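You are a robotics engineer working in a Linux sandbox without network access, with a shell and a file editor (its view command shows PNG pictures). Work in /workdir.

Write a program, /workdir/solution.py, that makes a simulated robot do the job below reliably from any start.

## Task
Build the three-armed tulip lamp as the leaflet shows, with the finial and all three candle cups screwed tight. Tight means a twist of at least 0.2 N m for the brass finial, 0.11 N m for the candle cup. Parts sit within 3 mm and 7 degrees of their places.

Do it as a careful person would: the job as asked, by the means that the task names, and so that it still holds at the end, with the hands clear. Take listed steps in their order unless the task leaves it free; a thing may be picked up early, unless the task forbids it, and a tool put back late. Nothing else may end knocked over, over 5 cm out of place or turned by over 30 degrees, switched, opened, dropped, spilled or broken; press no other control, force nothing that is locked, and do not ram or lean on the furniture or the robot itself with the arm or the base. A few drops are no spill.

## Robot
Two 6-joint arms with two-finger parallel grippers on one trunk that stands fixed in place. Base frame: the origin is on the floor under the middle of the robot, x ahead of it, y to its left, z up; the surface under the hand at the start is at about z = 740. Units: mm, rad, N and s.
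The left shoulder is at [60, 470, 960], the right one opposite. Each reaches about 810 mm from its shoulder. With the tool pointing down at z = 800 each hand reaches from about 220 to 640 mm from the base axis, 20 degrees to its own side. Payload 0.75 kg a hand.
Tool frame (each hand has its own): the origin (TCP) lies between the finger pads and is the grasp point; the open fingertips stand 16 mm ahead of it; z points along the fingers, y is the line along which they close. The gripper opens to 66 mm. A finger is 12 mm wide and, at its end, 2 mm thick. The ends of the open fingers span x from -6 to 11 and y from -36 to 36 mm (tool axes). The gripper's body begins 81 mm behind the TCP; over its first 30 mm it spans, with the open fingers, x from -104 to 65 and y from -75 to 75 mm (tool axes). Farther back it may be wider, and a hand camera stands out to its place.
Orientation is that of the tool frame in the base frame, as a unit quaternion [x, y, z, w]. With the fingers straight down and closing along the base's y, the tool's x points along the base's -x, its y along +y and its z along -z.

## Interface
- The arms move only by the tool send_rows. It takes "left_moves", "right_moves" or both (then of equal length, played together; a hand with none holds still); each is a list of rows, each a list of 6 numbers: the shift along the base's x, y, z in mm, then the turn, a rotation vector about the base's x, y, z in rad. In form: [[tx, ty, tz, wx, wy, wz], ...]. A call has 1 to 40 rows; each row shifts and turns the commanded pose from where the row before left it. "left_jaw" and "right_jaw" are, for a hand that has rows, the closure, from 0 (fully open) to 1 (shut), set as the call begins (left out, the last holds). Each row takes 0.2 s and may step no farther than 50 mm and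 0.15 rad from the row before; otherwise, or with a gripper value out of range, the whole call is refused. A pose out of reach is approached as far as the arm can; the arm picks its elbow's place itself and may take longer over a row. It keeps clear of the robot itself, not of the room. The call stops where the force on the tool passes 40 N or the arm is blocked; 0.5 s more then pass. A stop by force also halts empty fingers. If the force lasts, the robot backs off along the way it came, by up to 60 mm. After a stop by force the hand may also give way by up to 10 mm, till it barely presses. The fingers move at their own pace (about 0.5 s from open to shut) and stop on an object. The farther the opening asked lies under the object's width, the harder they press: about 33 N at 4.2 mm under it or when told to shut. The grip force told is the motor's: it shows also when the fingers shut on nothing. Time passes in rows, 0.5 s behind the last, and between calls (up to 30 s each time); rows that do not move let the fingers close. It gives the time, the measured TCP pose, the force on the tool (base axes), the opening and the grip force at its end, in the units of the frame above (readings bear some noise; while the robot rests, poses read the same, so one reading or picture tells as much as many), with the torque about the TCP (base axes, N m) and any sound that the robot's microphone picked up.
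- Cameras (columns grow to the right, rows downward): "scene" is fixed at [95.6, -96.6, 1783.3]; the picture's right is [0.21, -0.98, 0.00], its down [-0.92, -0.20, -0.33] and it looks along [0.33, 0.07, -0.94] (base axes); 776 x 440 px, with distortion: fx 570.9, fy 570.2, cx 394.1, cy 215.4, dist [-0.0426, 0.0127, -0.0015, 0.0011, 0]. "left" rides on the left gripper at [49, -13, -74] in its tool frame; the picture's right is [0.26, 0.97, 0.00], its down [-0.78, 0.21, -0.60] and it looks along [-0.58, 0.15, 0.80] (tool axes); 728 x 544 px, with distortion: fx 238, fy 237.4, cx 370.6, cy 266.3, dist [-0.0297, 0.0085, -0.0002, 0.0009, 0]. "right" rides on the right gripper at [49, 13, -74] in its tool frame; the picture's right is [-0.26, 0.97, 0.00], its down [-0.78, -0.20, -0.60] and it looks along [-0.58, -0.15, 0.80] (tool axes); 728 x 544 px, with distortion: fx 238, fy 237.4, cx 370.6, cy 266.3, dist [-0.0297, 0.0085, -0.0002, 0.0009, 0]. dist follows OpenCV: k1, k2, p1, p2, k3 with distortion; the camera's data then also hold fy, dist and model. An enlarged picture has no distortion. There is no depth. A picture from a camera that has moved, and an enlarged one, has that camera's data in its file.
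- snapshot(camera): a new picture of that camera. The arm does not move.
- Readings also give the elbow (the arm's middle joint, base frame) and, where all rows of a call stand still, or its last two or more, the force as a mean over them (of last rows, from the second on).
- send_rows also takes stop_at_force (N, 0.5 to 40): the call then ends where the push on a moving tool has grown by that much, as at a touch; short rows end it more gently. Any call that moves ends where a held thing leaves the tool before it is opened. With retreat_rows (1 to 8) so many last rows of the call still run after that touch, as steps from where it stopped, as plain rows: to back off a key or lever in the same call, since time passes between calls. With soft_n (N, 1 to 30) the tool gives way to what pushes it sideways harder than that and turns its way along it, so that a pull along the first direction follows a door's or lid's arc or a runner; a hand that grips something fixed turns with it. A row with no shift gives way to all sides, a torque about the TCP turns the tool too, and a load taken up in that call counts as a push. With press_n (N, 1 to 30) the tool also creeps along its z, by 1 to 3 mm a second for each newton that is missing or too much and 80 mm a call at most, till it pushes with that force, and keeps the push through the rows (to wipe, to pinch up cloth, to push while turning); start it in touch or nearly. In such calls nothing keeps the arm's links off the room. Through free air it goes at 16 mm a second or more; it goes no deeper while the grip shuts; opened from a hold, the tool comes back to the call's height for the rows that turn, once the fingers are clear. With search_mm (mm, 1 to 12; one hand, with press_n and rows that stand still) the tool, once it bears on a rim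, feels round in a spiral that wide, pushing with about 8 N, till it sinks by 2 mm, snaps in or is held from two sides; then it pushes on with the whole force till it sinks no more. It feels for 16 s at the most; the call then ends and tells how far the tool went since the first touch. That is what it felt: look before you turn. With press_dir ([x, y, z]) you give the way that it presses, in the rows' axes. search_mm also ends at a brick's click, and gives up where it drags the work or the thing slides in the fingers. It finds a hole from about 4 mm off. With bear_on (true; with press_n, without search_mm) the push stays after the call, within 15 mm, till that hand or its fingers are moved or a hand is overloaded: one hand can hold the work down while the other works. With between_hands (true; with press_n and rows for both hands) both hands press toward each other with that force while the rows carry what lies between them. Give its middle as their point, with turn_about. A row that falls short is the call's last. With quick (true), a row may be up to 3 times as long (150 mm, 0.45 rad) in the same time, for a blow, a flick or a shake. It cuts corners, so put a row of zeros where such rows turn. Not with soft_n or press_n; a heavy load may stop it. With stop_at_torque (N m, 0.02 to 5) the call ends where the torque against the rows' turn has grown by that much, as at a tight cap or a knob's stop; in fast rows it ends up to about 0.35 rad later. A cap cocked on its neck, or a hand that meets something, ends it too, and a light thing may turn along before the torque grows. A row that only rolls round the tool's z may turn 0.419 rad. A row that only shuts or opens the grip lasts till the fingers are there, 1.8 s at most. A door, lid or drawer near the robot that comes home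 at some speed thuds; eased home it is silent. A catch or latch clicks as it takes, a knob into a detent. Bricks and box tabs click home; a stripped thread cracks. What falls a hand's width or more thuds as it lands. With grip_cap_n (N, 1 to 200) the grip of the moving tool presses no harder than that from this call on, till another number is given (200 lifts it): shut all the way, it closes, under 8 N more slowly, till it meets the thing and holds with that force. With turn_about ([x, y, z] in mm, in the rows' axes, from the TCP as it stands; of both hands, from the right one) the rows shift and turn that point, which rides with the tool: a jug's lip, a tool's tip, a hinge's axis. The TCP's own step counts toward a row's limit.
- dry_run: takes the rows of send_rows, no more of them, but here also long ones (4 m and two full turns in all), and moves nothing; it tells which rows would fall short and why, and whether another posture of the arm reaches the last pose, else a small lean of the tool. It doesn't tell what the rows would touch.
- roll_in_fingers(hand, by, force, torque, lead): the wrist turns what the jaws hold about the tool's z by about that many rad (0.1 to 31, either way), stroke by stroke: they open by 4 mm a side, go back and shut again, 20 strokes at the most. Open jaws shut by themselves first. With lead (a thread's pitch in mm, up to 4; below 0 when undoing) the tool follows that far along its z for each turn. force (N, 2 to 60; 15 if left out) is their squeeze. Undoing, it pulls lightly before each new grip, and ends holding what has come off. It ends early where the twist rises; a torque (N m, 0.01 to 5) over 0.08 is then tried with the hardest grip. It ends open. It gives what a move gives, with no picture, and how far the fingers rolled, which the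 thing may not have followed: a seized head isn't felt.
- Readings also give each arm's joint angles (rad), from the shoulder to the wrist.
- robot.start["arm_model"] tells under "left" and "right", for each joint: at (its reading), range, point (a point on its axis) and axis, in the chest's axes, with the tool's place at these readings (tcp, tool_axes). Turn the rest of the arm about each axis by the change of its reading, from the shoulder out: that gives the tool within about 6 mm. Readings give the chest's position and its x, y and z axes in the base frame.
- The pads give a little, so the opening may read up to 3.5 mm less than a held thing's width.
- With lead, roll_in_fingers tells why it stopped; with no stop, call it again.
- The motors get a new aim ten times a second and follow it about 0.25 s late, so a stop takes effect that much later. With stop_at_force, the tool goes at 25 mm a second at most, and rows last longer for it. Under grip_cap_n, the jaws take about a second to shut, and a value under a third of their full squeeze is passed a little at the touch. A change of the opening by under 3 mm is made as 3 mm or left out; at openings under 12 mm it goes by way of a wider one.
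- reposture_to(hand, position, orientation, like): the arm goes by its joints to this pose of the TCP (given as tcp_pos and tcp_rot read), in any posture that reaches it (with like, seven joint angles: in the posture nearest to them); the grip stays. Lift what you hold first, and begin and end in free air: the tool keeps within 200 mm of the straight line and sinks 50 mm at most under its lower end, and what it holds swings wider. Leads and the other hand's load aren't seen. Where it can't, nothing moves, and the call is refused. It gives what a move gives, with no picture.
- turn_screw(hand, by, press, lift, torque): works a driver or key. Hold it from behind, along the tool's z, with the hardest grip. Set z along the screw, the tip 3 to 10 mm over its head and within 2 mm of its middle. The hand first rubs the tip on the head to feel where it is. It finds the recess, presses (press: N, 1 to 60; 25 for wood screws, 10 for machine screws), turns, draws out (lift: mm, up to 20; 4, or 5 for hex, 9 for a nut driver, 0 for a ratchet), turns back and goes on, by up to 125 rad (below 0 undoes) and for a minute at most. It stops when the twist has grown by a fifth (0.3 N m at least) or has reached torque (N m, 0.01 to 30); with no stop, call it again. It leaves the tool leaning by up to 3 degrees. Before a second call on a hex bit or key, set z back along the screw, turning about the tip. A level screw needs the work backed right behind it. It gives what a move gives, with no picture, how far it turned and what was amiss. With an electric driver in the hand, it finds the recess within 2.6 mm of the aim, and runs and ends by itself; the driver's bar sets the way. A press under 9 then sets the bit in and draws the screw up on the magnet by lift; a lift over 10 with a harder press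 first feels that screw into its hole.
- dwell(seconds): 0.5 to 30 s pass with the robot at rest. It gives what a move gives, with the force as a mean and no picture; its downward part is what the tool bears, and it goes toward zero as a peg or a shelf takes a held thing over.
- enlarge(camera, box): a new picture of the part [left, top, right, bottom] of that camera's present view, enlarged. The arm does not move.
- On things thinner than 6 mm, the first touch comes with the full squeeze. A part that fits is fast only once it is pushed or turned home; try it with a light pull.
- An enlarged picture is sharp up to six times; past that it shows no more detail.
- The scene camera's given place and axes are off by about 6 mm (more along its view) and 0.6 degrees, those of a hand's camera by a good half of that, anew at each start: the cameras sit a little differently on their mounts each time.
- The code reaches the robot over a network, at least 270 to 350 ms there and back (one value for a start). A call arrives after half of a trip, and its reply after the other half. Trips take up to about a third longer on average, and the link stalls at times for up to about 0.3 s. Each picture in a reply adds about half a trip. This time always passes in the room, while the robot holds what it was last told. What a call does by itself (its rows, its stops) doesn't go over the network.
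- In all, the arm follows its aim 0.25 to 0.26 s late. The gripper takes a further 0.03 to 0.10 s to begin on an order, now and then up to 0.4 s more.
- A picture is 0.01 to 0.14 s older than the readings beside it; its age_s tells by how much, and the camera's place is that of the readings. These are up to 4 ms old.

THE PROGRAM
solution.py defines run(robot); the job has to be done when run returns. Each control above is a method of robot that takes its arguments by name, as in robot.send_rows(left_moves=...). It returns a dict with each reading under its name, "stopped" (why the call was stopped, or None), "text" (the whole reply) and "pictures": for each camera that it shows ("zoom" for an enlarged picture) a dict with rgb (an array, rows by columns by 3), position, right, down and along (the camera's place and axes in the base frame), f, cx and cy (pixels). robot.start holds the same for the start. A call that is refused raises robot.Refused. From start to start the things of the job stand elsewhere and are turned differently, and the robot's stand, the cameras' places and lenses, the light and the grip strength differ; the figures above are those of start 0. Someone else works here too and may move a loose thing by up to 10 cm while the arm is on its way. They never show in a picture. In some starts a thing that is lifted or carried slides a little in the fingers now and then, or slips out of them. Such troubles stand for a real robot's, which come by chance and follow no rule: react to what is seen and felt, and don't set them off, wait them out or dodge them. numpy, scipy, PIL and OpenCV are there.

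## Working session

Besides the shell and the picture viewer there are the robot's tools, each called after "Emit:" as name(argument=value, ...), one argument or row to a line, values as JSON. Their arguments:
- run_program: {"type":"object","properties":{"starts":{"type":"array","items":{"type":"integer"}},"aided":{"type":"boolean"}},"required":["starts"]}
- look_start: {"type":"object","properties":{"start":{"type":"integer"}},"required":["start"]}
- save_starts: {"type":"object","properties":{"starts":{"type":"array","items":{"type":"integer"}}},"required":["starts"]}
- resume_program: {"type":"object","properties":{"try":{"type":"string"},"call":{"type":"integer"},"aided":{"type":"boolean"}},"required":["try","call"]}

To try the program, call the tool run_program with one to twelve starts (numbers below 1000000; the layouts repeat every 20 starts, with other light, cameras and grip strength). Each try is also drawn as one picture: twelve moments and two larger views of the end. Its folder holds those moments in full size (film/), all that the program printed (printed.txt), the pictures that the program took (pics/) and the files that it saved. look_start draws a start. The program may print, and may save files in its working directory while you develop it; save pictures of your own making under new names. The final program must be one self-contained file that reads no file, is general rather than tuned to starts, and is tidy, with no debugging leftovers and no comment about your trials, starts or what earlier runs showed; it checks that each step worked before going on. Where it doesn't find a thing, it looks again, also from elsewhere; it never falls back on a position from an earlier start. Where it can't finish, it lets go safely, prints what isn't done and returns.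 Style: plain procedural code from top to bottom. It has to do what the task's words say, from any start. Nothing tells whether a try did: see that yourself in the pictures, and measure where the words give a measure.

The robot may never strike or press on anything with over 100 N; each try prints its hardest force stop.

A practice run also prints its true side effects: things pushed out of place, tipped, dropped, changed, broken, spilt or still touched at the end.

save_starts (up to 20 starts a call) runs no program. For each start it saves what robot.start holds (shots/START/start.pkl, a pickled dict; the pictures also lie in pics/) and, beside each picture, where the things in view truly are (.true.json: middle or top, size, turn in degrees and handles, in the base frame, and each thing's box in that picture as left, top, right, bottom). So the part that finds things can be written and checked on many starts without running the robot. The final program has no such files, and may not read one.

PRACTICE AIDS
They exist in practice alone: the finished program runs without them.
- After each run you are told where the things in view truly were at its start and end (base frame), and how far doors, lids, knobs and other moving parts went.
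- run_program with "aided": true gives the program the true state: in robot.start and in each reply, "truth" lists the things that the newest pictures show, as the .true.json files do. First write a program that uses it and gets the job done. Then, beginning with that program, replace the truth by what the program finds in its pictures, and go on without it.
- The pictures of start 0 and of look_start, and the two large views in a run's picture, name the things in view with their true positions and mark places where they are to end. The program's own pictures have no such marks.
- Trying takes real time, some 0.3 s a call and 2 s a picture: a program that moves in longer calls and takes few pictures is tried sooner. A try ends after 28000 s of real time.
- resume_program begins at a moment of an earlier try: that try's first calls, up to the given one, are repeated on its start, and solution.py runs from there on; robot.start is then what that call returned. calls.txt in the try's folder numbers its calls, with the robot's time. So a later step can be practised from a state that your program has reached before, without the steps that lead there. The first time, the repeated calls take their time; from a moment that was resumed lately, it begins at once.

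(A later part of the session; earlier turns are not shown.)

```bash
cd /workdir; cat src/a_geom.py src/e_arm.py
```

```text
from functools import lru_cache
from itertools import product

import cv2
import numpy as np
from scipy import ndimage
from scipy.interpolate import CubicSpline
from scipy.spatial import ConvexHull
from scipy.spatial.transform import Rotation

UP = np.array([0.0, 0.0, 1.0])
TABLE = 740.0
TABLE_COLOUR = np.array([104.0, 130.0, 112.0])
deg = np.radians


# ---------------------------------------------------------------- poses

def turn(v):
    """Rotation matrix of a rotation vector."""
    return cv2.Rodrigues(np.asarray(v, float))[0]


def rotvec(R):
    return Rotation.from_matrix(R[:3, :3]).as_rotvec()


def pose(p=(0, 0, 0), R=np.eye(3)):
    T = np.eye(4)
    T[:3, :3], T[:3, 3] = R, p
    return T


def upright(x, y, z, yaw=0.0):
    return pose((x, y, z), turn((0, 0, yaw)))


def inv(T):
    return pose(-T[:3, :3].T @ T[:3, 3], T[:3, :3].T)


def carry(T, X):
    return np.asarray(X, float) @ T[:3, :3].T + T[:3, 3]


def unit(v):
    return v / np.maximum(np.linalg.norm(v, axis=-1, keepdims=True), 1e-9)


def wrap(a, period=2 * np.pi):
    return (a + period / 2) % period - period / 2


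def yaw_of(T):
    return np.arctan2(T[1, 0], T[0, 0])


def lean_of(T):
    return np.arccos(np.clip(T[2, 2], -1, 1))


def swing(a, b):
    """The shortest rotation that takes direction a to direction b."""
    axis = np.cross(a, b)
    return turn(unit(axis) * np.arctan2(np.linalg.norm(axis), a @ b))


def nudged(T, step):
    """T shifted by step[:3] and turned by step[3:], both in its own axes."""
    return T @ pose(step[:3], turn(step[3:]))


def difference(A, B):
    """The step that nudges A into B."""
    D = inv(A) @ B
    return np.r_[D[:3, 3], rotvec(D)]


def both(R):
    """A rotation acting on steps (shift and turn)."""
    return np.kron(np.eye(2), R[:3, :3])


def lever(a, b):
    """Takes a small step of a rigid body, given at its point a, to its point b."""
    M = np.eye(6)
    M[:3, 3:] = np.cross(np.eye(3), b - a).T
    return M


def moved(T, step):
    """T shifted by step[:3] and turned by step[3:], both in the outer axes."""
    return pose(T[:3, 3] + step[:3], turn(step[3:]) @ T[:3, :3])


def step_between(A, B):
    """The step that moves A into B."""
    return np.r_[B[:3, 3] - A[:3, 3], rotvec(B[:3, :3] @ A[:3, :3].T)]


def raised(T, height):
    return pose(T[:3, 3] + height * UP, T[:3, :3])


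def pointing_down(yaw, tilt=0.0):
    """The tool's axes with the camera looking toward the azimuth yaw and the fingers leaning that way by tilt."""
    return turn((0, 0, yaw)) @ turn((0, -tilt, 0)) @ np.diag([-1.0, 1.0, -1.0])


# ---------------------------------------------------------------- moving the arms
# Joint vectors q are readings. A hand's error model turns them into the true pose of its tool:
# six joint offsets, a shift of the whole arm, and a small remainder that changes with the posture.

JOINTS = [0, 1, 3, 4, 5, 6]
SCALE = np.array([1, 1, 1, 200, 200, 200.0])


class Trouble(Exception):
    """A step did not work."""


def new_hand(robot, side, slot):
    model, chest = robot.start['arm_model'][side], np.round(robot.start['chest position'])
    rest = pose(model['tcp'] + chest, Rotation.from_matrix(np.transpose(model['tool_axes'])).as_matrix())
    picture = robot.start['pictures'][side]
    gains = colour_balance(picture['rgb'])
    view = view_of(picture, gains)
    told_mount = inv(rest) @ view['told']
    hand = dict(robot=robot, side=side, slot=slot, rest=rest, at=np.array(model['at'])[JOINTS],
                points=np.array(model['point'])[JOINTS] + chest, axes=unit(np.array(model['axis'])[JOINTS]),
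                limits=np.array(model['range'])[JOINTS], error=np.zeros(15), command=rest, way=np.zeros(6),
                friction=np.ones(6), lag_doubt=np.tile(np.diag([0.003 ** 2, 0.2 ** 2]), (6, 1, 1)),
                gains=gains, lens={key: view[key] for key in ('f', 'centre', 'size')},
                told_mount=told_mount, mount=told_mount, held=None, grip=None)
    take_reading(hand, robot.start)
    hand['seen_at'] = hand['q']
    return hand


def forward(hand, q):
    """The tool's pose at these joint angles, and its step for each joint."""
    R, p, axes, points = np.eye(3), np.zeros(3), [], []
    for axis, point, angle in zip(hand['axes'], hand['points'], q - hand['at']):
        axes.append(R @ axis)
        points.append(R @ point + p)
        R = R @ turn(axis * angle)
        p = points[-1] - R @ point
    T = pose(p, R) @ hand['rest']
    return T, np.vstack([np.cross(axes, T[:3, 3] - points).T, np.transpose(axes)])


def inverse(hand, T, q):
    """The joint angles near q that come closest to the pose T, and by how much they miss it."""
    for _ in range(25):
        at, J = forward(hand, q)
        miss, J = step_between(at, T) * SCALE, J * SCALE[:, None]
        if np.linalg.norm(miss) < 0.01:
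            break
        step = np.linalg.solve(J.T @ J + (1 + 3 * np.linalg.norm(miss)) * np.eye(6), J.T @ miss)
        q = q + step * min(1, 0.4 / abs(step).max())
    return q, np.linalg.norm(miss)


def tool_pose(hand, q=None):
    T = forward(hand, (hand['q'] if q is None else q) + hand['error'][:6])[0]
    return nudged(pose(hand['error'][6:9]) @ T, hand['error'][9:])


def joints_for(hand, T, near=None):
    """The readings at which the tool truly has the pose T; None if the arm can't go there with ease."""
    offsets, shift, rest = np.split(hand['error'], [6, 9])
    goal = pose(-shift) @ T @ inv(nudged(pose(), rest))
    wrist = carry(goal, (0, 0, -200)) - hand['points'][1]
    if np.linalg.norm(wrist) > 600:
        return None
    if near is None:
        bearing, sense = np.arctan2(wrist[1], wrist[0]), hand['axes'][0, 2]
        near = np.array([sense * bearing, 0.1, 1.3, 0, 1.5, sense * wrap(bearing - yaw_of(T) + np.pi)])
    q, miss = inverse(hand, goal, near + offsets)
    q = q - offsets
    inside = (q > hand['limits'][:, 0] + 0.04).all() and (q < hand['limits'][:, 1] - 0.04).all()
    return q if miss < 0.1 and inside and q[2] > 0.45 and q[4] > 0.25 else None


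def take_reading(hand, reply):
    side = hand['side']
    read = pose(reply[side + '_tcp_pos'], Rotation.from_quat(reply[side + '_tcp_rot']).as_matrix())
    angles = np.array(reply[side + '_joint angles'])[JOINTS]
    at, J = forward(hand, angles)
    weight = np.repeat([1 / 0.1, 1 / 0.0007], 3)
    A, b = np.vstack([J * weight[:, None], np.eye(6) / 0.0006]), np.r_[step_between(at, read) * weight, np.zeros(6)]
    hand['q'] = angles + np.linalg.lstsq(A, b, rcond=None)[0]
    hand['width'] = reply[side + '_grip_width']
    hand['load'] = reply[side + '_ft_force'][2]
    hand['twist'] = -read[:3, 2] @ reply[side + '_wrist_torque']


def sag_and_band(hand, q):
    """A moving joint trails its command by the sag plus or minus the band of its friction."""
    T, J = forward(hand, q)
    arm = (lever(T[:3, 3], carry(T, (0, 0, -150))) @ J)[2, 1] / 500
    return np.array([0, 6.5 + 32 * arm, -6.5, 0, 0, 0]) / 1000, np.array([3, 5.7 + 16 * abs(arm), 6.7, 2.3, 3.3, 3]) / 1000


def lead(hand, q, way):
    sag, band = sag_and_band(hand, q)
    return sag + way * band * hand['friction']


def rows_to(hand, goal):
    """Rows that take the command to the goal; they are rounded as the robot rounds them."""
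    step = step_between(hand['command'], goal)
    count = int(max(np.linalg.norm(step[:3]) / 48, np.linalg.norm(step[3:]) / 0.145)) + 1
    row = np.r_[(step[:3] / count).round(1), (step[3:] / count).round(4)]
    for _ in range(count):
        hand['command'] = moved(hand['command'], row)
    return [row.tolist()] * count


def forget_command(hand):
    """After a stop the command lies wherever the robot left it; it is found again while moving."""
    hand['command'], hand['way'] = forward(hand, hand['q'])[0], np.zeros(6)
    hand['lag_doubt'][:, 0, 0] += 0.02 ** 2


def send(hand, rows, **options):
    """Plays the rows; tells whether they ran to their end."""
    for k in range(0, len(rows), 40):
        reply = hand['robot'].send_rows(**{hand['side'] + '_moves': rows[k:k + 40]}, **options)
        take_reading(hand, reply)
        if reply['stopped'] or any('out of reach' in key for key in reply):
            forget_command(hand)
            if hand['held'] and 'left the tool' in (reply['stopped'] or ''):
                raise Trouble(f"the {hand['held']['kind']} has slipped out of the fingers")
            return False
    return True


def learn_lag(hand, goal, travel):
    """Shares what each joint fell short by between a shift of its command and its friction."""
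    band, shift = sag_and_band(hand, goal)[1], np.zeros(6)
    for j in np.flatnonzero(abs(hand['way']) == 1):
        doubt, h = hand['lag_doubt'][j], np.array([1, hand['way'][j] * band[j]])
        doubt += np.diag([0.0004 ** 2 + min(0.01 * travel, 0.004) ** 2, 0.01 ** 2])
        short, expected = goal[j] - hand['q'][j], h @ doubt @ h + 0.0005 ** 2
        gain = doubt @ h / max(expected, abs(short) * np.sqrt(expected) / 3)
        shift[j], more = gain * short
        hand['friction'][j] = np.clip(hand['friction'][j] + more, 0.3, 2.5)
        doubt -= np.outer(gain, h @ doubt)
    hand['command'] = moved(hand['command'], -forward(hand, goal)[1] @ shift)


def follow(hand, path, free=True, rest=1):
    """Leads the joints along a path of joint vectors, one a row. In free air it learns their lag.
    Friction alone can stop a stretched arm for a moment, so it tries again from where it stands."""
    for _ in range(3):
        rows, before, start = [], hand['q'], hand['q']
        for q in path:
            hand['way'] = np.where(abs(q - before) > 2e-4, np.sign(q - before), hand['way'] if rows else 0)
            rows += rows_to(hand, forward(hand, q + lead(hand, q, hand['way']))[0])
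            before = q
        if send(hand, rows + [[0.0] * 6] * rest):
            if free:
                learn_lag(hand, before, abs(before - start).max())
            return
        path = path[np.argmin(np.linalg.norm(np.array(path) - hand['q'], axis=1)):]
        path = [q for a, b in zip([hand['q']] + path, path) for q in ((a + b) / 2, b)]
    raise Trouble(f"the {hand['side']} hand is blocked")


def straight(hand, q, T, end, pace):
    """Joint vectors from q to end, which is the pose T, along which the tool goes straight by pace mm a row."""
    A = tool_pose(hand, q)
    count = int(max(1.4 * np.linalg.norm(T[:3, 3] - A[:3, 3]) / pace, 280 * abs(end - q).max() / pace, 18 * abs(end - q)[:3].max() ** 0.5)) + 1
    path = []
    for t in np.arange(1, count) / count:
        t = t * t * (3 - 2 * t)
        guess = q + t * (end - q)
        at = pose(A[:3, 3] + t * (T[:3, 3] - A[:3, 3]), tool_pose(hand, guess)[:3, :3])
        exact = joints_for(hand, at, guess)
        path.append(guess if exact is None else exact)
    return path + [end]


def miss_of(hand, T, point=(0, 0, 0)):
    """How far a point that rides with the tool is from where it would be at the pose T."""
    return carry(T, point) - carry(tool_pose(hand), point)


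def move(hand, T, pace=20.0, free=True):
    """Moves the tool straight to the true pose T nearby; slow moves wait for the arm to come to rest."""
    end = joints_for(hand, T, hand['q'])
    if end is None:
        raise Trouble(f"the {hand['side']} hand can't reach {T[:3, 3].round()}")
    follow(hand, straight(hand, hand['q'], T, end, pace), free, 4 if pace < 6 else 1)


def relax(hand, sink=0.0):
    """Takes the strain off the joints, so that the tool stays put, or bears down a little, when it is shaken."""
    hand['way'] = np.zeros(6)
    send(hand, rows_to(hand, raised(forward(hand, hand['q'] + lead(hand, hand['q'], 0))[0], -sink)) + [[0.0] * 6] * 2)


def close_in(hand, T, within, point=(0, 0, 0)):
    """Comes down to the pose T until a point of the tool ends that near to the line over its place.
    The soft joints are most precise in even steps that all go the same way."""
    for attempt in range(5):
        if attempt:
            move(hand, raised(T, 17), 8)
        for height in (16, 10, 5, 0):
            if -miss_of(hand, T)[2] > height + 2.5:
                move(hand, raised(T, height), 5)
        if np.linalg.norm(miss_of(hand, T, point)[:2]) < within * (1 + 0.25 * attempt):
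            return
    if np.linalg.norm(miss_of(hand, T, point)) > 4:
        raise Trouble(f"the {hand['side']} hand does not get to {T[:3, 3].round()}")


def permitted(hand, T):
    """Whether the robot lets the tool come down to the pose T, which may be too near to its own body."""
    low = joints_for(hand, T)
    high = None if low is None else joints_for(hand, raised(T, 60), low)
    if high is None:
        return False
    path = [hand['command']] + [forward(hand, q)[0] for q in (*np.linspace(hand['q'], high, 4)[1:], low + lead(hand, low, np.sign(low - high)))]
    reply = hand['robot'].dry_run(**{hand['side'] + '_moves': [step_between(A, B).tolist() for A, B in zip(path, path[1:])]})
    return not any('fall short' in key and '4' in value.split('(')[0] for key, value in reply.items())


def roll(hand, angle, rest=1, pace=0.4, **options):
    """Turns the tool about its own axis, clockwise from above; tells whether it turned all the way."""
    count = int(abs(angle) / pace) + 1
    row = np.r_[0, 0, 0, (hand['command'][:3, 2] * angle / count).round(4)]
    for _ in range(count):
        hand['command'] = moved(hand['command'], row)
    return send(hand, [row.tolist()] * count + [[0.0] * 6] * rest, **options)


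def set_jaw(hand, width, squeeze=200):
    send(hand, [[0.0] * 6], grip_cap_n=squeeze, **{hand['side'] + '_jaw': float(np.clip(1 - width / 66, 0, 1))})
```

```bash
cd /workdir; cat src/g_plan.py
```

```text
# ---------------------------------------------------------------- planning moves

def box_cloud(lo, hi, gap):
    axes = [np.linspace(a, b, int((b - a) / gap) + 2) for a, b in zip(lo, hi)]
    return np.stack(np.meshgrid(*axes), -1).reshape(-1, 3)


def obstacles(world, without=()):
    """Points on everything that the hand must keep clear of: things, racks, the leaflet and the robot's platform."""
    clouds = [cloud_of(thing) for thing in standing(world) if not any(thing['slot'] == other['slot'] for other in without)]
    clouds += [carry(T, box_cloud(P.min(0), P.max(0), 9)) for P, T in racks(world)]
    (_, y0, _), (x1, y1, z1) = PLATFORM
    clouds += [box_cloud((x1 - 90, y0, z1), (x1, y1, z1), 12), box_cloud((x1, y0, TABLE), (x1, y1, z1), 12)]
    return np.vstack(clouds + world['leaflet'])


def clearance(hulls, T, points):
    """The gap between the gripper at the pose T and the nearest of the points, up to 40 mm."""
    X, gap = carry(inv(T), points), 40.0
    X = X[np.linalg.norm(X, axis=1) < 260]
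    for P, planes in hulls:
        near = X[((X > P.min(0) - gap) & (X < P.max(0) + gap)).all(1)]
        if len(near):
            gap = min(gap, (near @ planes[:, :3].T + planes[:, 3]).max(1).min())
    return gap


def lowest(hulls, T):
    return min(carry(T, P)[:, 2].min() for P, _ in hulls)


def moving_hulls(hand):
    held = [cloud_of(hand['held'])] if hand['held'] else []
    return gripper_hulls(hand['width']) + [(P, ConvexHull(P).equations) for P in held]


def awkwardness(hand, T, rise, hulls, points, wrist=None, least_gap=1.5):
    """How unwelcome it is to bring the tool down by rise to the pose T; infinite if that can't be done."""
    if T[2, 2] > -0.4 or abs(T[2, 1]) > 0.4 or np.linalg.norm(carry(T, (0, 0, -200)) - hand['points'][1]) > 625:
        return np.inf
    tips, body = lowest(hulls, T) - TABLE, lowest(hulls[:len(GRIPPER_BODY)], T) - TABLE
    if tips < -1.5 or body < 4:
        return np.inf
    gap = min(body, *(clearance(hulls, raised(T, h), points) for h in np.linspace(0, rise, 4)))
    low = joints_for(hand, T) if gap > least_gap else None
    high = None if low is None else joints_for(hand, raised(T, rise), low)
    if high is None or max(abs(low[5]), abs(high[5])) > hand['limits'][5, 1] - 0.1:
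        return np.inf
    stretch = max(0.95 - min(low[2], high[2]), 0)
    strain = max(abs(low[5]) - 2.5, 8 * (abs(low[5]) - 2.76), 0) + max(low[4] - 2.0, 0) + max(0.7 - high[4], 0) + max(1.2 - tips, 0)
    return 40 / (gap + 2) + 20 * stretch ** 2 + 4 * strain + 0.5 * abs(low[3]) + (0.1 * abs(low[5]) if wrist is None else abs(low[5] - wrist))


def opening(grip):
    return min(66.0, grip['width'] + 12)


def spins(kind):
    """The turns about its axis that leave a part as it was."""
    return [upright(0, 0, 0, spin) for spin in np.arange(0, 2 * np.pi - 0.01, PARTS[kind]['period'] or deg(15))]


def gets_round(thing, grip, T):
    """Whether the open fingers pass a thing on their way down to the pose T."""
    hulls = gripper_hulls(opening(grip))
    return all(clearance(hulls, raised(T, height), cloud_of(thing)) > 1.5 for height in (8, 16, 24, 32))


def choose_grip(world, hand, thing, goal=None, rise=0.0):
    """The best way to hold a thing so that it can be picked up, and lowered by rise to the goal; None if there is none."""
    kind, points, best = thing['kind'], obstacles(world, [thing]), (np.inf, None)
    if abs(hand['width'] - opening(PARTS[kind]['grips'][0])) > 3:
        set_jaw(hand, opening(PARTS[kind]['grips'][0]))
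    for way in PARTS[kind]['grips']:
        if way['cost'] + 1.5 > best[0]:
            break
        if clearance(gripper_hulls(way['width'] + 3.5), way['pose'], PARTS[kind]['cloud']) < 0:
            continue
        hulls, poses = gripper_hulls(way['width'], opening(way)), [spin @ way['pose'] for spin in spins(kind)]
        costs = np.array([way['cost'] + awkwardness(hand, thing['pose'] @ G, 60, hulls, points) for G in poses])
        if goal is not None and costs.min() < best[0]:
            costs += min(awkwardness(hand, goal @ G, rise, hulls, points) for G in poses)
        for k in np.argsort(costs)[:6]:
            T = thing['pose'] @ poses[k]
            if costs[k] < best[0] and gets_round(thing, way, T) and permitted(hand, pose((-3, 0, 0)) @ T):
                best = costs[k], dict(way, pose=poses[k])
    return best[1]


def best_spin(world, hand, goal, rise, wrist=None):
    """The turn about its axis in which the held part is best lowered to the goal; None if it can't be."""
    points, hulls = obstacles(world), gripper_hulls(hand['grip']['width'], opening(hand['grip']))
    options = [(awkwardness(hand, goal @ spin @ inv(hand['held']['pose']), rise, hulls, points, wrist, -0.5), spin)
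               for spin in spins(hand['held']['kind'])]
    cost, spin = min(options, key=lambda option: option[0])
    return spin if np.isfinite(cost) else None


def within_reach(hand, T, near):
    """The pose T and its joints, drawn toward the shoulder as far as needed to reach it; T and None if that fails."""
    outward = unit((T[:3, 3] - hand['points'][1]) * (1, 1, 0))
    for shift, spin in product((0, -6, -15, 15, -30, 30, -50, 50, -80, -120), (0, 0.25, -0.25)):
        at = pose(shift * outward) @ T @ upright(0, 0, 0, spin)
        q = joints_for(hand, at, near)
        if q is not None:
            return at, q
    return T, None


def travel(world, hand, T):
    """Takes the tool to the pose T: up, across and down, as low as is clear of everything."""
    start, end = tool_pose(hand), joints_for(hand, T)
    if end is None:
        raise Trouble(f"the {hand['side']} hand can't reach {T[:3, 3].round()}")
    points, hulls = obstacles(world), moving_hulls(hand)
    wanted = min(14, clearance(hulls, start, points) - 1, clearance(hulls, T, points) - 1)
    level = max(start[2, 3], T[2, 3])
    if np.linalg.norm(T[:3, 3] - start[:3, 3]) > 90:
        level = max(level, *(TABLE + 115 + at[2, 3] - lowest(hulls, at) for at in (start, T)))
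    best, pace = (-np.inf, None), 18.0 if hand['held'] else 25.0
    for z in np.arange(level, max(level + 1, 1130), 18):
        up, over = within_reach(hand, raised(start, z - start[2, 3]), hand['q']), within_reach(hand, raised(T, z - T[2, 3]), end)
        if up[1] is None or over[1] is None:
            continue
        path = [hand['q']]
        for at, q in (up, over, (T, end)):
            if abs(q - path[-1]).max() > 0.003:
                path += straight(hand, path[-1], at, q, pace)
        gap = min(clearance(hulls, tool_pose(hand, q), points) for q in path + [(a + b) / 2 for a, b in zip(path, path[1:])])
        best = max(best, (gap, path[1:] or [end]), key=lambda option: option[0])
        if gap >= wanted:
            break
    if best[0] < min(wanted, 3):
        raise Trouble(f"the {hand['side']} hand finds no clear way to {T[:3, 3].round()}")
    follow(hand, best[1])


def vantage(world, hand, T, targets):
    """A pose near T, and no lower, from which the camera sees the targets well."""
    points, hulls = obstacles(world), moving_hulls(hand)
    ahead, aside = unit(-T[:3, 0] * (1, 1, 0)), unit(T[:3, 1] * (1, 1, 0))
    options = []
    for rise in (0, 20, 45):
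        for shift in (0 * ahead, 20 * ahead, 40 * ahead, 60 * ahead, 25 * aside, -25 * aside):
            at = pose(shift + rise * UP) @ T
            if clearance(hulls, at, points) > 5 and joints_for(hand, at) is not None:
                seen = np.mean([visible(world, hand, hand['lens'], thing, at) for thing in targets])
                options.append((seen - 0.004 * np.linalg.norm(shift) - 0.004 * rise, at))
    best = (at for _, at in sorted(options, key=lambda option: -option[0]) if at[0, 3] > 270 or permitted(hand, at))
    return next(best, within_reach(hand, T, None)[0])


def viewpoint(world, hand, thing, marks=()):
    """A pose anywhere over a thing from which the camera sees it, and these marks, well."""
    points, hulls = obstacles(world), moving_hulls(hand)
    top = np.r_[middle_of(thing)[:2], cloud_of(thing)[:, 2].max()]
    poses = [pose(top + rise * UP, pointing_down(yaw, tilt)) for rise in (45, 90, 150) for yaw in deg(np.arange(0, 360, 30)) for tilt in deg([0, 20])]
    options = sorted([(awkwardness(hand, T, 20, hulls, points) + 0.02 * (T[2, 3] - top[2]), T) for T in poses], key=lambda option: option[0])
    options = [(cost - 8 * np.mean([visible(world, hand, hand['lens'], other, T) for other in (thing, thing, *marks)]), T)
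               for cost, T in options[:10] if np.isfinite(cost)]
    for _, T in sorted(options, key=lambda option: option[0]):
        if T[0, 3] > 270 or permitted(hand, T):
            return T
    raise Trouble(f"the {hand['side']} hand can't get a look at the {thing['kind']}")


def back_off(world, hand):
    """Draws the hand straight up till it is clear of everything."""
    T, hulls, points = tool_pose(hand), moving_hulls(hand), obstacles(world)
    clear = (rise for rise in range(0, 130, 15) if clearance(hulls, raised(T, rise), points) > 12 and lowest(hulls, T) + rise > TABLE + 60)
    rise = next(clear, 130)
    if rise:
        move(hand, within_reach(hand, raised(T, rise), hand['q'])[0], 8, free=False)


def park(world, hand):
    T = pose((310, 410 * np.sign(hand['points'][1, 1]), 1000), pointing_down(0))
    if np.linalg.norm(miss_of(hand, T)) > 30:
        travel(world, hand, T)


def take_turn(world, side):
    """Parks the other hand and gives this one."""
    for hand in world['hands'].values():
        if hand['side'] != side:
            park(world, hand)
    world['turn'] = side
    return world['hands'][side]


def sides_for(kind):
    """Both hands, first that on whose side the part belongs."""
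    return ('left', 'right') if PARTS[kind]['side'] == 'left' else ('right', 'left')
```

```bash
cd /workdir; sed -n 1,400p src/h_job.py
```

```text
# ---------------------------------------------------------------- looking round

# Where the hands look from: x, y (mirrored for the left hand), z, azimuth and tilt in degrees.
LOOKOUTS = [(360, -200, 960, 50, 0), (300, -330, 960, 0, 0), (480, -260, 990, 0, -10), (480, -460, 990, -20, -10),
            (300, -400, 960, 110, -10), (330, -480, 960, -40, 0), (330, -100, 960, 60, -10), (470, -150, 990, 20, -10),
            (280, -230, 960, -60, 0), (560, -350, 990, 20, 0), (270, -170, 960, 110, -10)]


def go_to_lookout(world, hand, k):
    x, y, z, yaw, tilt = LOOKOUTS[k]
    mirror = -np.sign(hand['points'][1, 1])
    T = pose((x, mirror * y, z), pointing_down(deg(mirror * yaw), deg(tilt)))
    points, hulls = obstacles(world), moving_hulls(hand)
    while clearance(hulls, T, points) < 25:
        T = raised(T, 20)
    if np.linalg.norm(miss_of(hand, T)) > 15:
        travel(world, hand, within_reach(hand, T, None)[0])


def look_round(world, hand, kinds=tuple(PARTS)):
    """Checks the known things against a whole picture, and looks in it for the missing ones."""
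    view = photograph(world, hand)
    review(world, hand, view)
    search(world, hand, view, kinds)


def survey(world, side, kinds, least=0):
    """Looks from one place after the other until no part of these kinds is missing."""
    hand = take_turn(world, side)
    for k in range(len(LOOKOUTS)):
        if k >= least and not any(missing(world, kind) for kind in kinds):
            break
        try:
            go_to_lookout(world, hand, k)
        except Trouble:
            continue
        look_round(world, hand, kinds)


def find_all(world):
    """Looks for all missing parts, first with the hand on whose side they belong."""
    for choice, side in product((0, 1), world['hands']):
        kinds = [kind for kind in PARTS if missing(world, kind) and sides_for(kind)[choice] == side]
        if kinds:
            survey(world, side, kinds)


# ---------------------------------------------------------------- picking up and putting down

def clear_above(T, thing, gap):
    """The pose T, raised till the fingertips are that far over the top of a thing."""
    return raised(T, cloud_of(thing)[:, 2].max() - lowest(gripper_hulls(66), T) + gap)


def shut_on(hand, kind, grip, squeeze):
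    relax(hand)
    set_jaw(hand, 0, squeeze)
    if not -3.5 - 0.06 * grip['width'] < hand['width'] - grip['width'] < 3:
        raise Trouble(f'the fingers have not closed on the {kind}')
    hand['grip'] = grip


def gripping(hand):
    return hand['width'] > 0.7 * hand['grip']['width'] - 2


def check_grip(world, hand):
    """Finds how the held part lies in the fingers now; it may have slid."""
    held, pad = hand['held'], hand['grip']['pad']
    if not gripping(hand):
        raise Trouble(f"the {held['kind']} has slipped out of the fingers")
    loosen(world, [held], (0.1, 0.05, 0.2, 0.001, 0.003, 0.001), pad)
    for margin, spread, least in ((10, (2, 0.3, 4, 0.03, 0.1, 0.02), 0.3), (30, (5, 0.5, 8, 0.1, 0.3, 0.05), 0.4)):
        view = photograph(world, hand, carry(tool_pose(hand), cloud_of(held)), margin)
        if observe_moved(world, hand, view, held, [held], spread, pad, least):
            break


def reach_for(world, hand, thing, grip, goal=None, rise=0.0):
    """Takes a close look at a thing and shuts the fingers on it in that grip, or in another that suits its goal."""
    kind = thing['kind']
    set_jaw(hand, 66)
    travel(world, hand, vantage(world, hand, clear_above(thing['pose'] @ grip['pose'], thing, 22), [thing]))
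    look_round(world, hand)
    if not known(world, thing) or not observe(world, hand, photograph(world, hand, cloud_of(thing)), thing, 0.3):
        raise Trouble(f'the {kind} is no longer where it was')
    set_jaw(hand, opening(grip))
    T = thing['pose'] @ grip['pose']
    if np.isinf(awkwardness(hand, T, 40, moving_hulls(hand), obstacles(world, [thing]))) or not permitted(hand, T):
        grip = choose_grip(world, hand, thing, goal, rise)
        if grip is None:
            raise Trouble(f'the {kind} cannot be taken as planned')
        set_jaw(hand, opening(grip))
        T = thing['pose'] @ grip['pose']
    T = raised(T, max(TABLE + 1 - lowest(moving_hulls(hand), T), 0))
    travel(world, hand, clear_above(T, thing, 14))
    if opening(grip) < grip['width'] + 11.5:
        close_in(hand, clear_above(T, thing, 3), 1.5, grip['pad'])
    elif -miss_of(hand, T)[2] > 30:
        move(hand, raised(T, 22), 8)
    close_in(hand, T, 1.0, grip['pad'])
    shut_on(hand, kind, grip, PARTS[kind]['squeeze'])


def pick_up(world, hand, thing, grip, goal, rise):
    """Grips a loose thing, which counts as held from now on."""
    reach_for(world, hand, thing, grip, goal, rise)
    grip, in_hand = hand['grip'], inv(tool_pose(hand)) @ thing['pose']
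    in_hand[1, 3] -= carry(in_hand @ grip['pose'], grip['pad'])[1]
    if in_rack(thing):
        thing['state'] = 'rack'
    else:
        forget(world, thing)
    hand['held'] = enter(world, thing['kind'], 'held', in_hand, np.zeros(6))
    loosen(world, [hand['held']], (0.5, 0.25, 0.6, 0.006, 0.008, 0.015), grip['pad'])
    check_grip(world, hand)


def lift(world, hand):
    """Draws the held part up off the table or out of its rack."""
    T = tool_pose(hand)
    for height in (10, 20, 32):
        move(hand, raised(T, height), 6, free=False)
        if -miss_of(hand, T)[2] < height - 16:
            move(hand, T, 6, free=False)
            raise Trouble(f"the {hand['held']['kind']} is stuck")
    check_grip(world, hand)


def lower(hand, T, entry, end, push):
    """Lowers the tool in short steps over the pose T till it is down to end or held up. The soft arm presses with
    a few newtons before it counts as held up, and harder, by push, once it is well below the entry."""
    height = -miss_of(hand, T)[2]
    while True:
        height -= 5.5
        move(hand, raised(T, height), 4, free=False)
        reached = -miss_of(hand, T)[2]
        firm = push if end + 1 < reached < entry - 5 else 4
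        if reached > height + firm or hand['load'] > 10 + firm or reached < end - 4:
            return reached


def draw_off(hand, thing):
    """Opens the fingers and draws them off a part."""
    set_jaw(hand, opening(hand['grip']))
    move(hand, within_reach(hand, clear_above(tool_pose(hand), thing, 14), hand['q'])[0], 10)
    set_jaw(hand, 66)


def part_with(world, hand, state, T, spread, base=None):
    """The held part counts from now on as standing at the pose T."""
    held, hand['held'] = hand['held'], None
    forget(world, held)
    return enter(world, held['kind'], state, T, spread, base)


def leave_standing(world, hand, goal):
    """Lets go of the held part, which rests at about the goal, and looks where it is."""
    kind = hand['held']['kind']
    relax(hand)
    T = pose(np.r_[(tool_pose(hand) @ hand['held']['pose'])[:2, 3], goal[2, 3]], goal[:3, :3])
    for rack in things_of(world, 'rack'):
        if np.linalg.norm(rack['pose'][:3, 3] - T[:3, 3]) < 10:
            forget(world, rack)
    thing = part_with(world, hand, 'loose', T, (2.5, 2.5, *loose_spread(kind, T)[2:]))
    draw_off(hand, thing)
    if fallen(T):
        return look_closer(world, thing)
    travel(world, hand, vantage(world, hand, raised(tool_pose(hand), 15), [thing]))
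    if not observe(world, hand, photograph(world, hand, cloud_of(thing)), thing):
        forget(world, thing)
        raise Trouble(f'the {kind} has not stayed where it was put')
    return thing


def in_the_way(world, kind, xy, margin=0.0):
    """Whether a loose part would be hit there by the foot on its way, or be out of reach under the lamp's arms."""
    site = np.array(world['site'][:2])
    way = [at for foot in things_of(world, 'loose', 'foot') for at in np.linspace(foot['pose'][:2, 3], site, 20)]
    return np.linalg.norm(np.array(way + [site]) - xy, axis=1).min() < PARTS['foot']['radius'] + PARTS[kind]['radius'] + 10 + margin or \
        kind in ('pan', 'cup', 'candle', 'shade') and np.linalg.norm(xy - site) < 155 + margin


def free_spots(world, hand, kind, near):
    """A few places on the table with room all round, in easy reach of this hand and of that which is to fit the part.
    Their x axis points away from this hand's shoulder."""
    points, shoulder, fitter = obstacles(world)[:, :2], hand['points'][1, :2], world['hands'][PARTS[kind]['side']]['points'][1, :2]
    options = []
    for xy in map(np.array, product(np.arange(250, 540, 15), np.arange(*world['span'], 15))):
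        reach = np.linalg.norm(xy - shoulder)
        if reach > 260 and not in_the_way(world, kind, xy, 20):
            room = np.linalg.norm(points - xy, axis=1).min() - PARTS[kind]['radius']
            far = np.linalg.norm(xy - fitter)
            strain = 0.3 * max(reach - 460, 0) + max(0.3 * (far - 520), far - 590, 0) + 0.03 * np.linalg.norm(xy - near[:2])
            options += [(min(room, 90) - strain, *xy, np.arctan2(*(xy - shoulder)[::-1]))] * bool(room > 15)
    spots = []
    for _, x, y, bearing in sorted(options, reverse=True):
        if len(spots) < 4 and all(np.linalg.norm(spot[:2, 3] - (x, y)) > 70 for spot in spots):
            spots.append(upright(x, y, 0, bearing))
    return spots


def resting_places(world, hand, kind, near):
    """The poses in which a part may be put down, the most upright first. An arm stands only in its rack, either way round."""
    spots = free_spots(world, hand, kind, near)
    if kind != 'arm':
        return [spot @ resting(kind, R) for R in [np.eye(3)] + PARTS[kind]['falls'] for spot in spots]
    slots = [rack['pose'] for rack in things_of(world, 'rack', kind) if not rack.get('missed') and vacant(world, kind, rack['pose'])]
    return [slot @ upright(0, 0, 0, yaw) for yaw in (0, np.pi) for slot in slots] + \
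        [spot @ upright(0, 0, 0, yaw) @ resting(kind, R) for spot in spots for yaw in deg(np.arange(0, 360, 30)) for R in PARTS[kind]['falls']]


def put_down(world, hand, places):
    """Lowers the held part to the first of these places that it can be brought to, and lets go of it."""
    held = hand['held']
    spin, goal = next(((spin, goal) for goal in places if (spin := best_spin(world, hand, goal, 45)) is not None), (None, None))
    if goal is None:
        raise Trouble(f"there is no place to put the {held['kind']} down")
    travel(world, hand, raised(goal @ spin @ inv(held['pose']), 42))
    check_grip(world, hand)
    T = goal @ spin @ inv(held['pose'])
    close_in(hand, raised(T, 22), 1.0, hand['grip']['pad'])
    if lower(hand, T, 19, 0, 4) > 10:
        for rack in things_of(world, 'rack', held['kind']):
            rack['missed'] = rack.get('missed') or np.linalg.norm(rack['pose'][:3, 3] - goal[:3, 3]) < 10
        raise Trouble(f"the {held['kind']} does not come to rest")
    return leave_standing(world, hand, goal @ spin)


def look_closer(world, thing):
    """Makes sure from close by how a fallen part lies, and which way round; gives it as it is known then."""
    kind, middle = thing['kind'], middle_of(thing)
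    hand = take_turn(world, min(world['hands'], key=lambda side: np.linalg.norm(middle - world['hands'][side]['points'][1])))
    travel(world, hand, viewpoint(world, hand, thing))
    view, way = photograph(world, hand), unit(carry(inv(camera_pose(hand)), middle))
    forget(world, thing)
    candidates = [(1, kind, upright(*middle, yaw) @ pose(-middle) @ thing['pose']) for yaw in (0, np.pi)]
    found = confirm(world, hand, view, candidates + [guess for stance in stances(world, kind) for guess in guesses(world, hand, view, kind, stance, way)])
    if found is None:
        raise Trouble(f'the {kind} is no longer where it was')
    found['tries'] = thing.get('tries', 0)
    return found


def rearrange(world, thing, seat=None):
    """Moves a loose part to a free place within reach, with either hand, and rights it as far as one move can; None if
    that can't be done. An arm that stays on its side is laid so that it can be taken to its seat, or else by the other hand."""
    kind, hands, T = thing['kind'], world['hands'], thing['pose']
    for hand in hands.values():
        park(world, hand)
    options = [(hands[side], goal) for side in sides_for(kind) if np.linalg.norm(middle_of(thing) - hands[side]['points'][1]) < 830
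               for goal in resting_places(world, hands[side], kind, middle_of(thing))
               if lean_of(goal) < 0.4 + fallen(T) * max(lean_of(T), 1.5) and (kind != 'arm' or goal[2, 1] * T[2, 1] > -0.5)]
    options.sort(key=lambda option: round(lean_of(option[1]), 1))
    for aim, (hand, goal) in product([seat, None] if kind == 'arm' else [None], options):
        takers = [other for other in hands.values() if aim is not None or other is not hand]
        if kind == 'arm' and fallen(goal) and not any(choose_grip(world, other, dict(thing, pose=goal), aim, 60) for other in takers):
            continue
        grip = choose_grip(world, hand, thing, goal, 50)
        if grip:
            pick_up(world, take_turn(world, hand['side']), thing, grip, goal, 50)
            lift(world, hand)
            return put_down(world, hand, [goal] + resting_places(world, hand, kind, goal[:3, 3]))
    return None


def make_room(world, thing):
    """Moves the nearest loose part away from one that no hand can get at, and gives the latter."""
    gaps = [(np.linalg.norm(middle_of(other) - middle_of(thing)), other) for other in things_of(world, 'loose')
            if other is not thing and other['kind'] != 'arm']
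    for gap, other in sorted(gaps, key=lambda option: option[0]):
        if gap < 150 and rearrange(world, other):
            return look_closer(world, thing) if fallen(thing['pose']) else thing
    raise Trouble(f"there is no way to take the {thing['kind']}")


# ---------------------------------------------------------------- building

# In the leaflet's order: the part that carries a part, its seat there, the parts that show where that is, and its play.
SEATS = {'bead': ('foot', (0, 0, 60), ('foot',), (0.4, 0.4, 0.2, 0.002, 0.002, 0.001)),
         'hub': ('foot', (0, 0, 88), ('foot', 'bead'), (0.4, 0.4, 0.2, 0.003, 0.003, 0.04)),
         'finial': ('foot', (0, 0, 120), ('hub', 'foot'), (0.2, 0.2, 0.4, 0.002, 0.002, 0.001)),
         'arm': ('hub', (24, 0, 20), ('hub',), (0.5, 0.5, 0.3, 0.015, 0.015, 0.025)),
         'pan': ('arm', (71, 0, 21), ('arm',), (0.4, 0.4, 0.3, 0.004, 0.004, 0.001)),
         'cup': ('arm', (71, 0, 24), ('pan', 'arm'), (0.2, 0.2, 0.4, 0.003, 0.003, 0.001)),
         'candle': ('cup', (0, 0, 16), ('cup', 'pan'), (0.5, 0.5, 1.0, 0.02, 0.02, 0.001)),
         'shade': ('cup', (0, 0, 16), ('cup', 'pan', 'candle'), (0.8, 0.8, 0.5, 0.01, 0.01, 0.001))}


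def built(world, kind, branch=0):
    """The part of this kind on that branch of the lamp, or on its stem; None if there is none yet."""
    return next((thing for thing in things_of(world, 'built', kind) if PARTS[kind]['count'] == 1 or thing['branch'] == branch), None)


def seat_of(world, kind, branch):
    base, at = SEATS[kind][:2]
    return built(world, base, branch)['pose'] @ upright(0, 0, 0, branch * deg(120) if kind == 'arm' else 0) @ pose(at)


def seated(world, kind, branch, T):
    """The pose in its seat that a part takes from the pose T nearby."""
    seat, period = seat_of(world, kind, branch), PARTS[kind]['period'] or 0.001
    return seat @ upright(0, 0, 0, period * np.rint(yaw_of(inv(seat) @ T) / period))


def marks_of(world, kind, branch):
    return [built(world, mark, branch) for mark in SEATS[kind][2]]


def with_riders(world, thing):
    """A part of the lamp and, if it is an arm, all that it carries."""
    riders = [built(world, kind, thing['branch']) for kind in ('pan', 'cup', 'candle', 'shade') if thing['kind'] == 'arm']
    return [thing] + [rider for rider in riders if rider]


def off_seat(world, kind, branch, T):
    """How far the pose T is beside and above a seat."""
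    x, y, z = (inv(seat_of(world, kind, branch)) @ T)[:3, 3]
    return np.hypot(x, y), z


def open_places(world):
    """The places of the lamp that are not finished, in the leaflet's order."""
    return [(kind, branch) for kind in PARTS for branch in range(PARTS[kind]['count'])
            if not (built(world, kind, branch) or {}).get('sound')]


def look_at_lamp(world, hand, marks, fresh=None, least=0.3):
    """Takes a close look at these parts of the lamp, which may have been nudged as a whole, and at a fresh part,
    which may not sit where it should. Tells whether any of the marks is seen, and whether the fresh part is."""
    points = np.vstack([cloud_of(thing) for thing in marks + [fresh] * bool(fresh)])
    view = photograph(world, hand, points[points[:, 2] > min(points[:, 2].max() - 75, marks[0]['pose'][2, 3] + 60)])
    seen, lamp, axis = False, things_of(world, 'built'), built(world, 'foot')['pose'][:3, 3]
    for thing in marks:
        if seen:
            observe(world, hand, view, thing)
        else:
            seen = any(observe_moved(world, hand, view, thing, lamp, (2.5, 2.5, 0, 0, 0, spin), axis)
                       for spin in [0.04] + [0.45] * (thing['kind'] == 'hub'))
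    if fresh is None:
        return seen, False
    return seen, observe_moved(world, hand, view, fresh, with_riders(world, fresh), (0.7, 0.7, 4, 0.05, 0.05, 0.02), fresh['pose'][:3, 3], least)


def inspect(world, hand, thing, least=0.3):
    """Looks at a part of the lamp and notes whether it sits in its place; tells whether it is seen at all."""
    kind, branch = thing['kind'], thing['branch']
    marks = marks_of(world, kind, branch)
    for near in [True] * bool(np.linalg.norm(middle_of(thing) - tool_pose(hand)[:3, 3]) < 100) + [False]:
        travel(world, hand, vantage(world, hand, raised(tool_pose(hand), 5), [thing]) if near else viewpoint(world, hand, thing, marks[:1]))
        if look_at_lamp(world, hand, marks, thing, least)[1]:
            beside, above = off_seat(world, kind, branch, thing['pose'])
            thing['sound'] = beside < 2.5 and above < 2 and thing.get('tight', not PARTS[kind]['thread'])
            return True
    return False


def find_lamp(world, hand):
    """Finds the lamp again after it may have been pushed or turned, and checks that its arms are still home."""
    foot, hub, arms, lamp = built(world, 'foot'), built(world, 'hub'), things_of(world, 'built', 'arm'), things_of(world, 'built')
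    travel(world, hand, viewpoint(world, hand, hub or foot))
    view = photograph(world, hand)
    for shift in (12, 45):
        if observe_moved(world, hand, view, foot, lamp, (shift, shift, 0, 0, 0, 0.05), foot['pose'][:3, 3]):
            break
    if hub:
        observe_moved(world, hand, view, hub, lamp, (0, 0, 0, 0, 0, 0.2 if arms else 0.45), foot['pose'][:3, 3])
    for arm in arms:
        inspect(world, hand, arm)


def press_in(world, hand, branch, T):
    """Lowers the held part toward its seat, at which the tool has the pose T; tells whether it can be left there."""
    kind, part = hand['held']['kind'], PARTS[hand['held']['kind']]
    lower(hand, T, part['entry'], part['thread'], part['push'])
    check_grip(world, hand)
    beside, above = off_seat(world, kind, branch, tool_pose(hand) @ hand['held']['pose'])
    return beside < 5 and -6 < above < (0.6 * part['entry'] + 0.4 * part['thread'] if part['push'] > 5 or part['thread'] else 2.5)


def insert(world, hand, branch):
    """Brings the held part into its seat (a screw: onto the start of its thread, with the wrist wound back)."""
    held = hand['held']
    kind, part = held['kind'], PARTS[held['kind']]
    entry, marks = part['entry'], marks_of(world, kind, branch)
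    spin = best_spin(world, hand, seat_of(world, kind, branch), entry + 21, -2.4 if part['thread'] else None)
    if spin is None:
        raise Trouble(f'the {kind} is held so that it cannot be put in its place')
    for _ in range(5):
        travel(world, hand, vantage(world, hand, raised(seat_of(world, kind, branch) @ spin @ inv(held['pose']), entry + 22), marks))
        check_grip(world, hand)
        if not look_at_lamp(world, hand, marks)[0]:
            raise Trouble(f'the place for the {kind} is not seen')
        T = seat_of(world, kind, branch) @ spin @ inv(held['pose'])
        travel(world, hand, within_reach(hand, raised(T, entry + 24), None)[0])
        close_in(hand, raised(T, entry + 2.5), 0.8, carry(held['pose'], (0, 0, part['cloud'][:, 2].min())))
        if press_in(world, hand, branch, T):
            return
```

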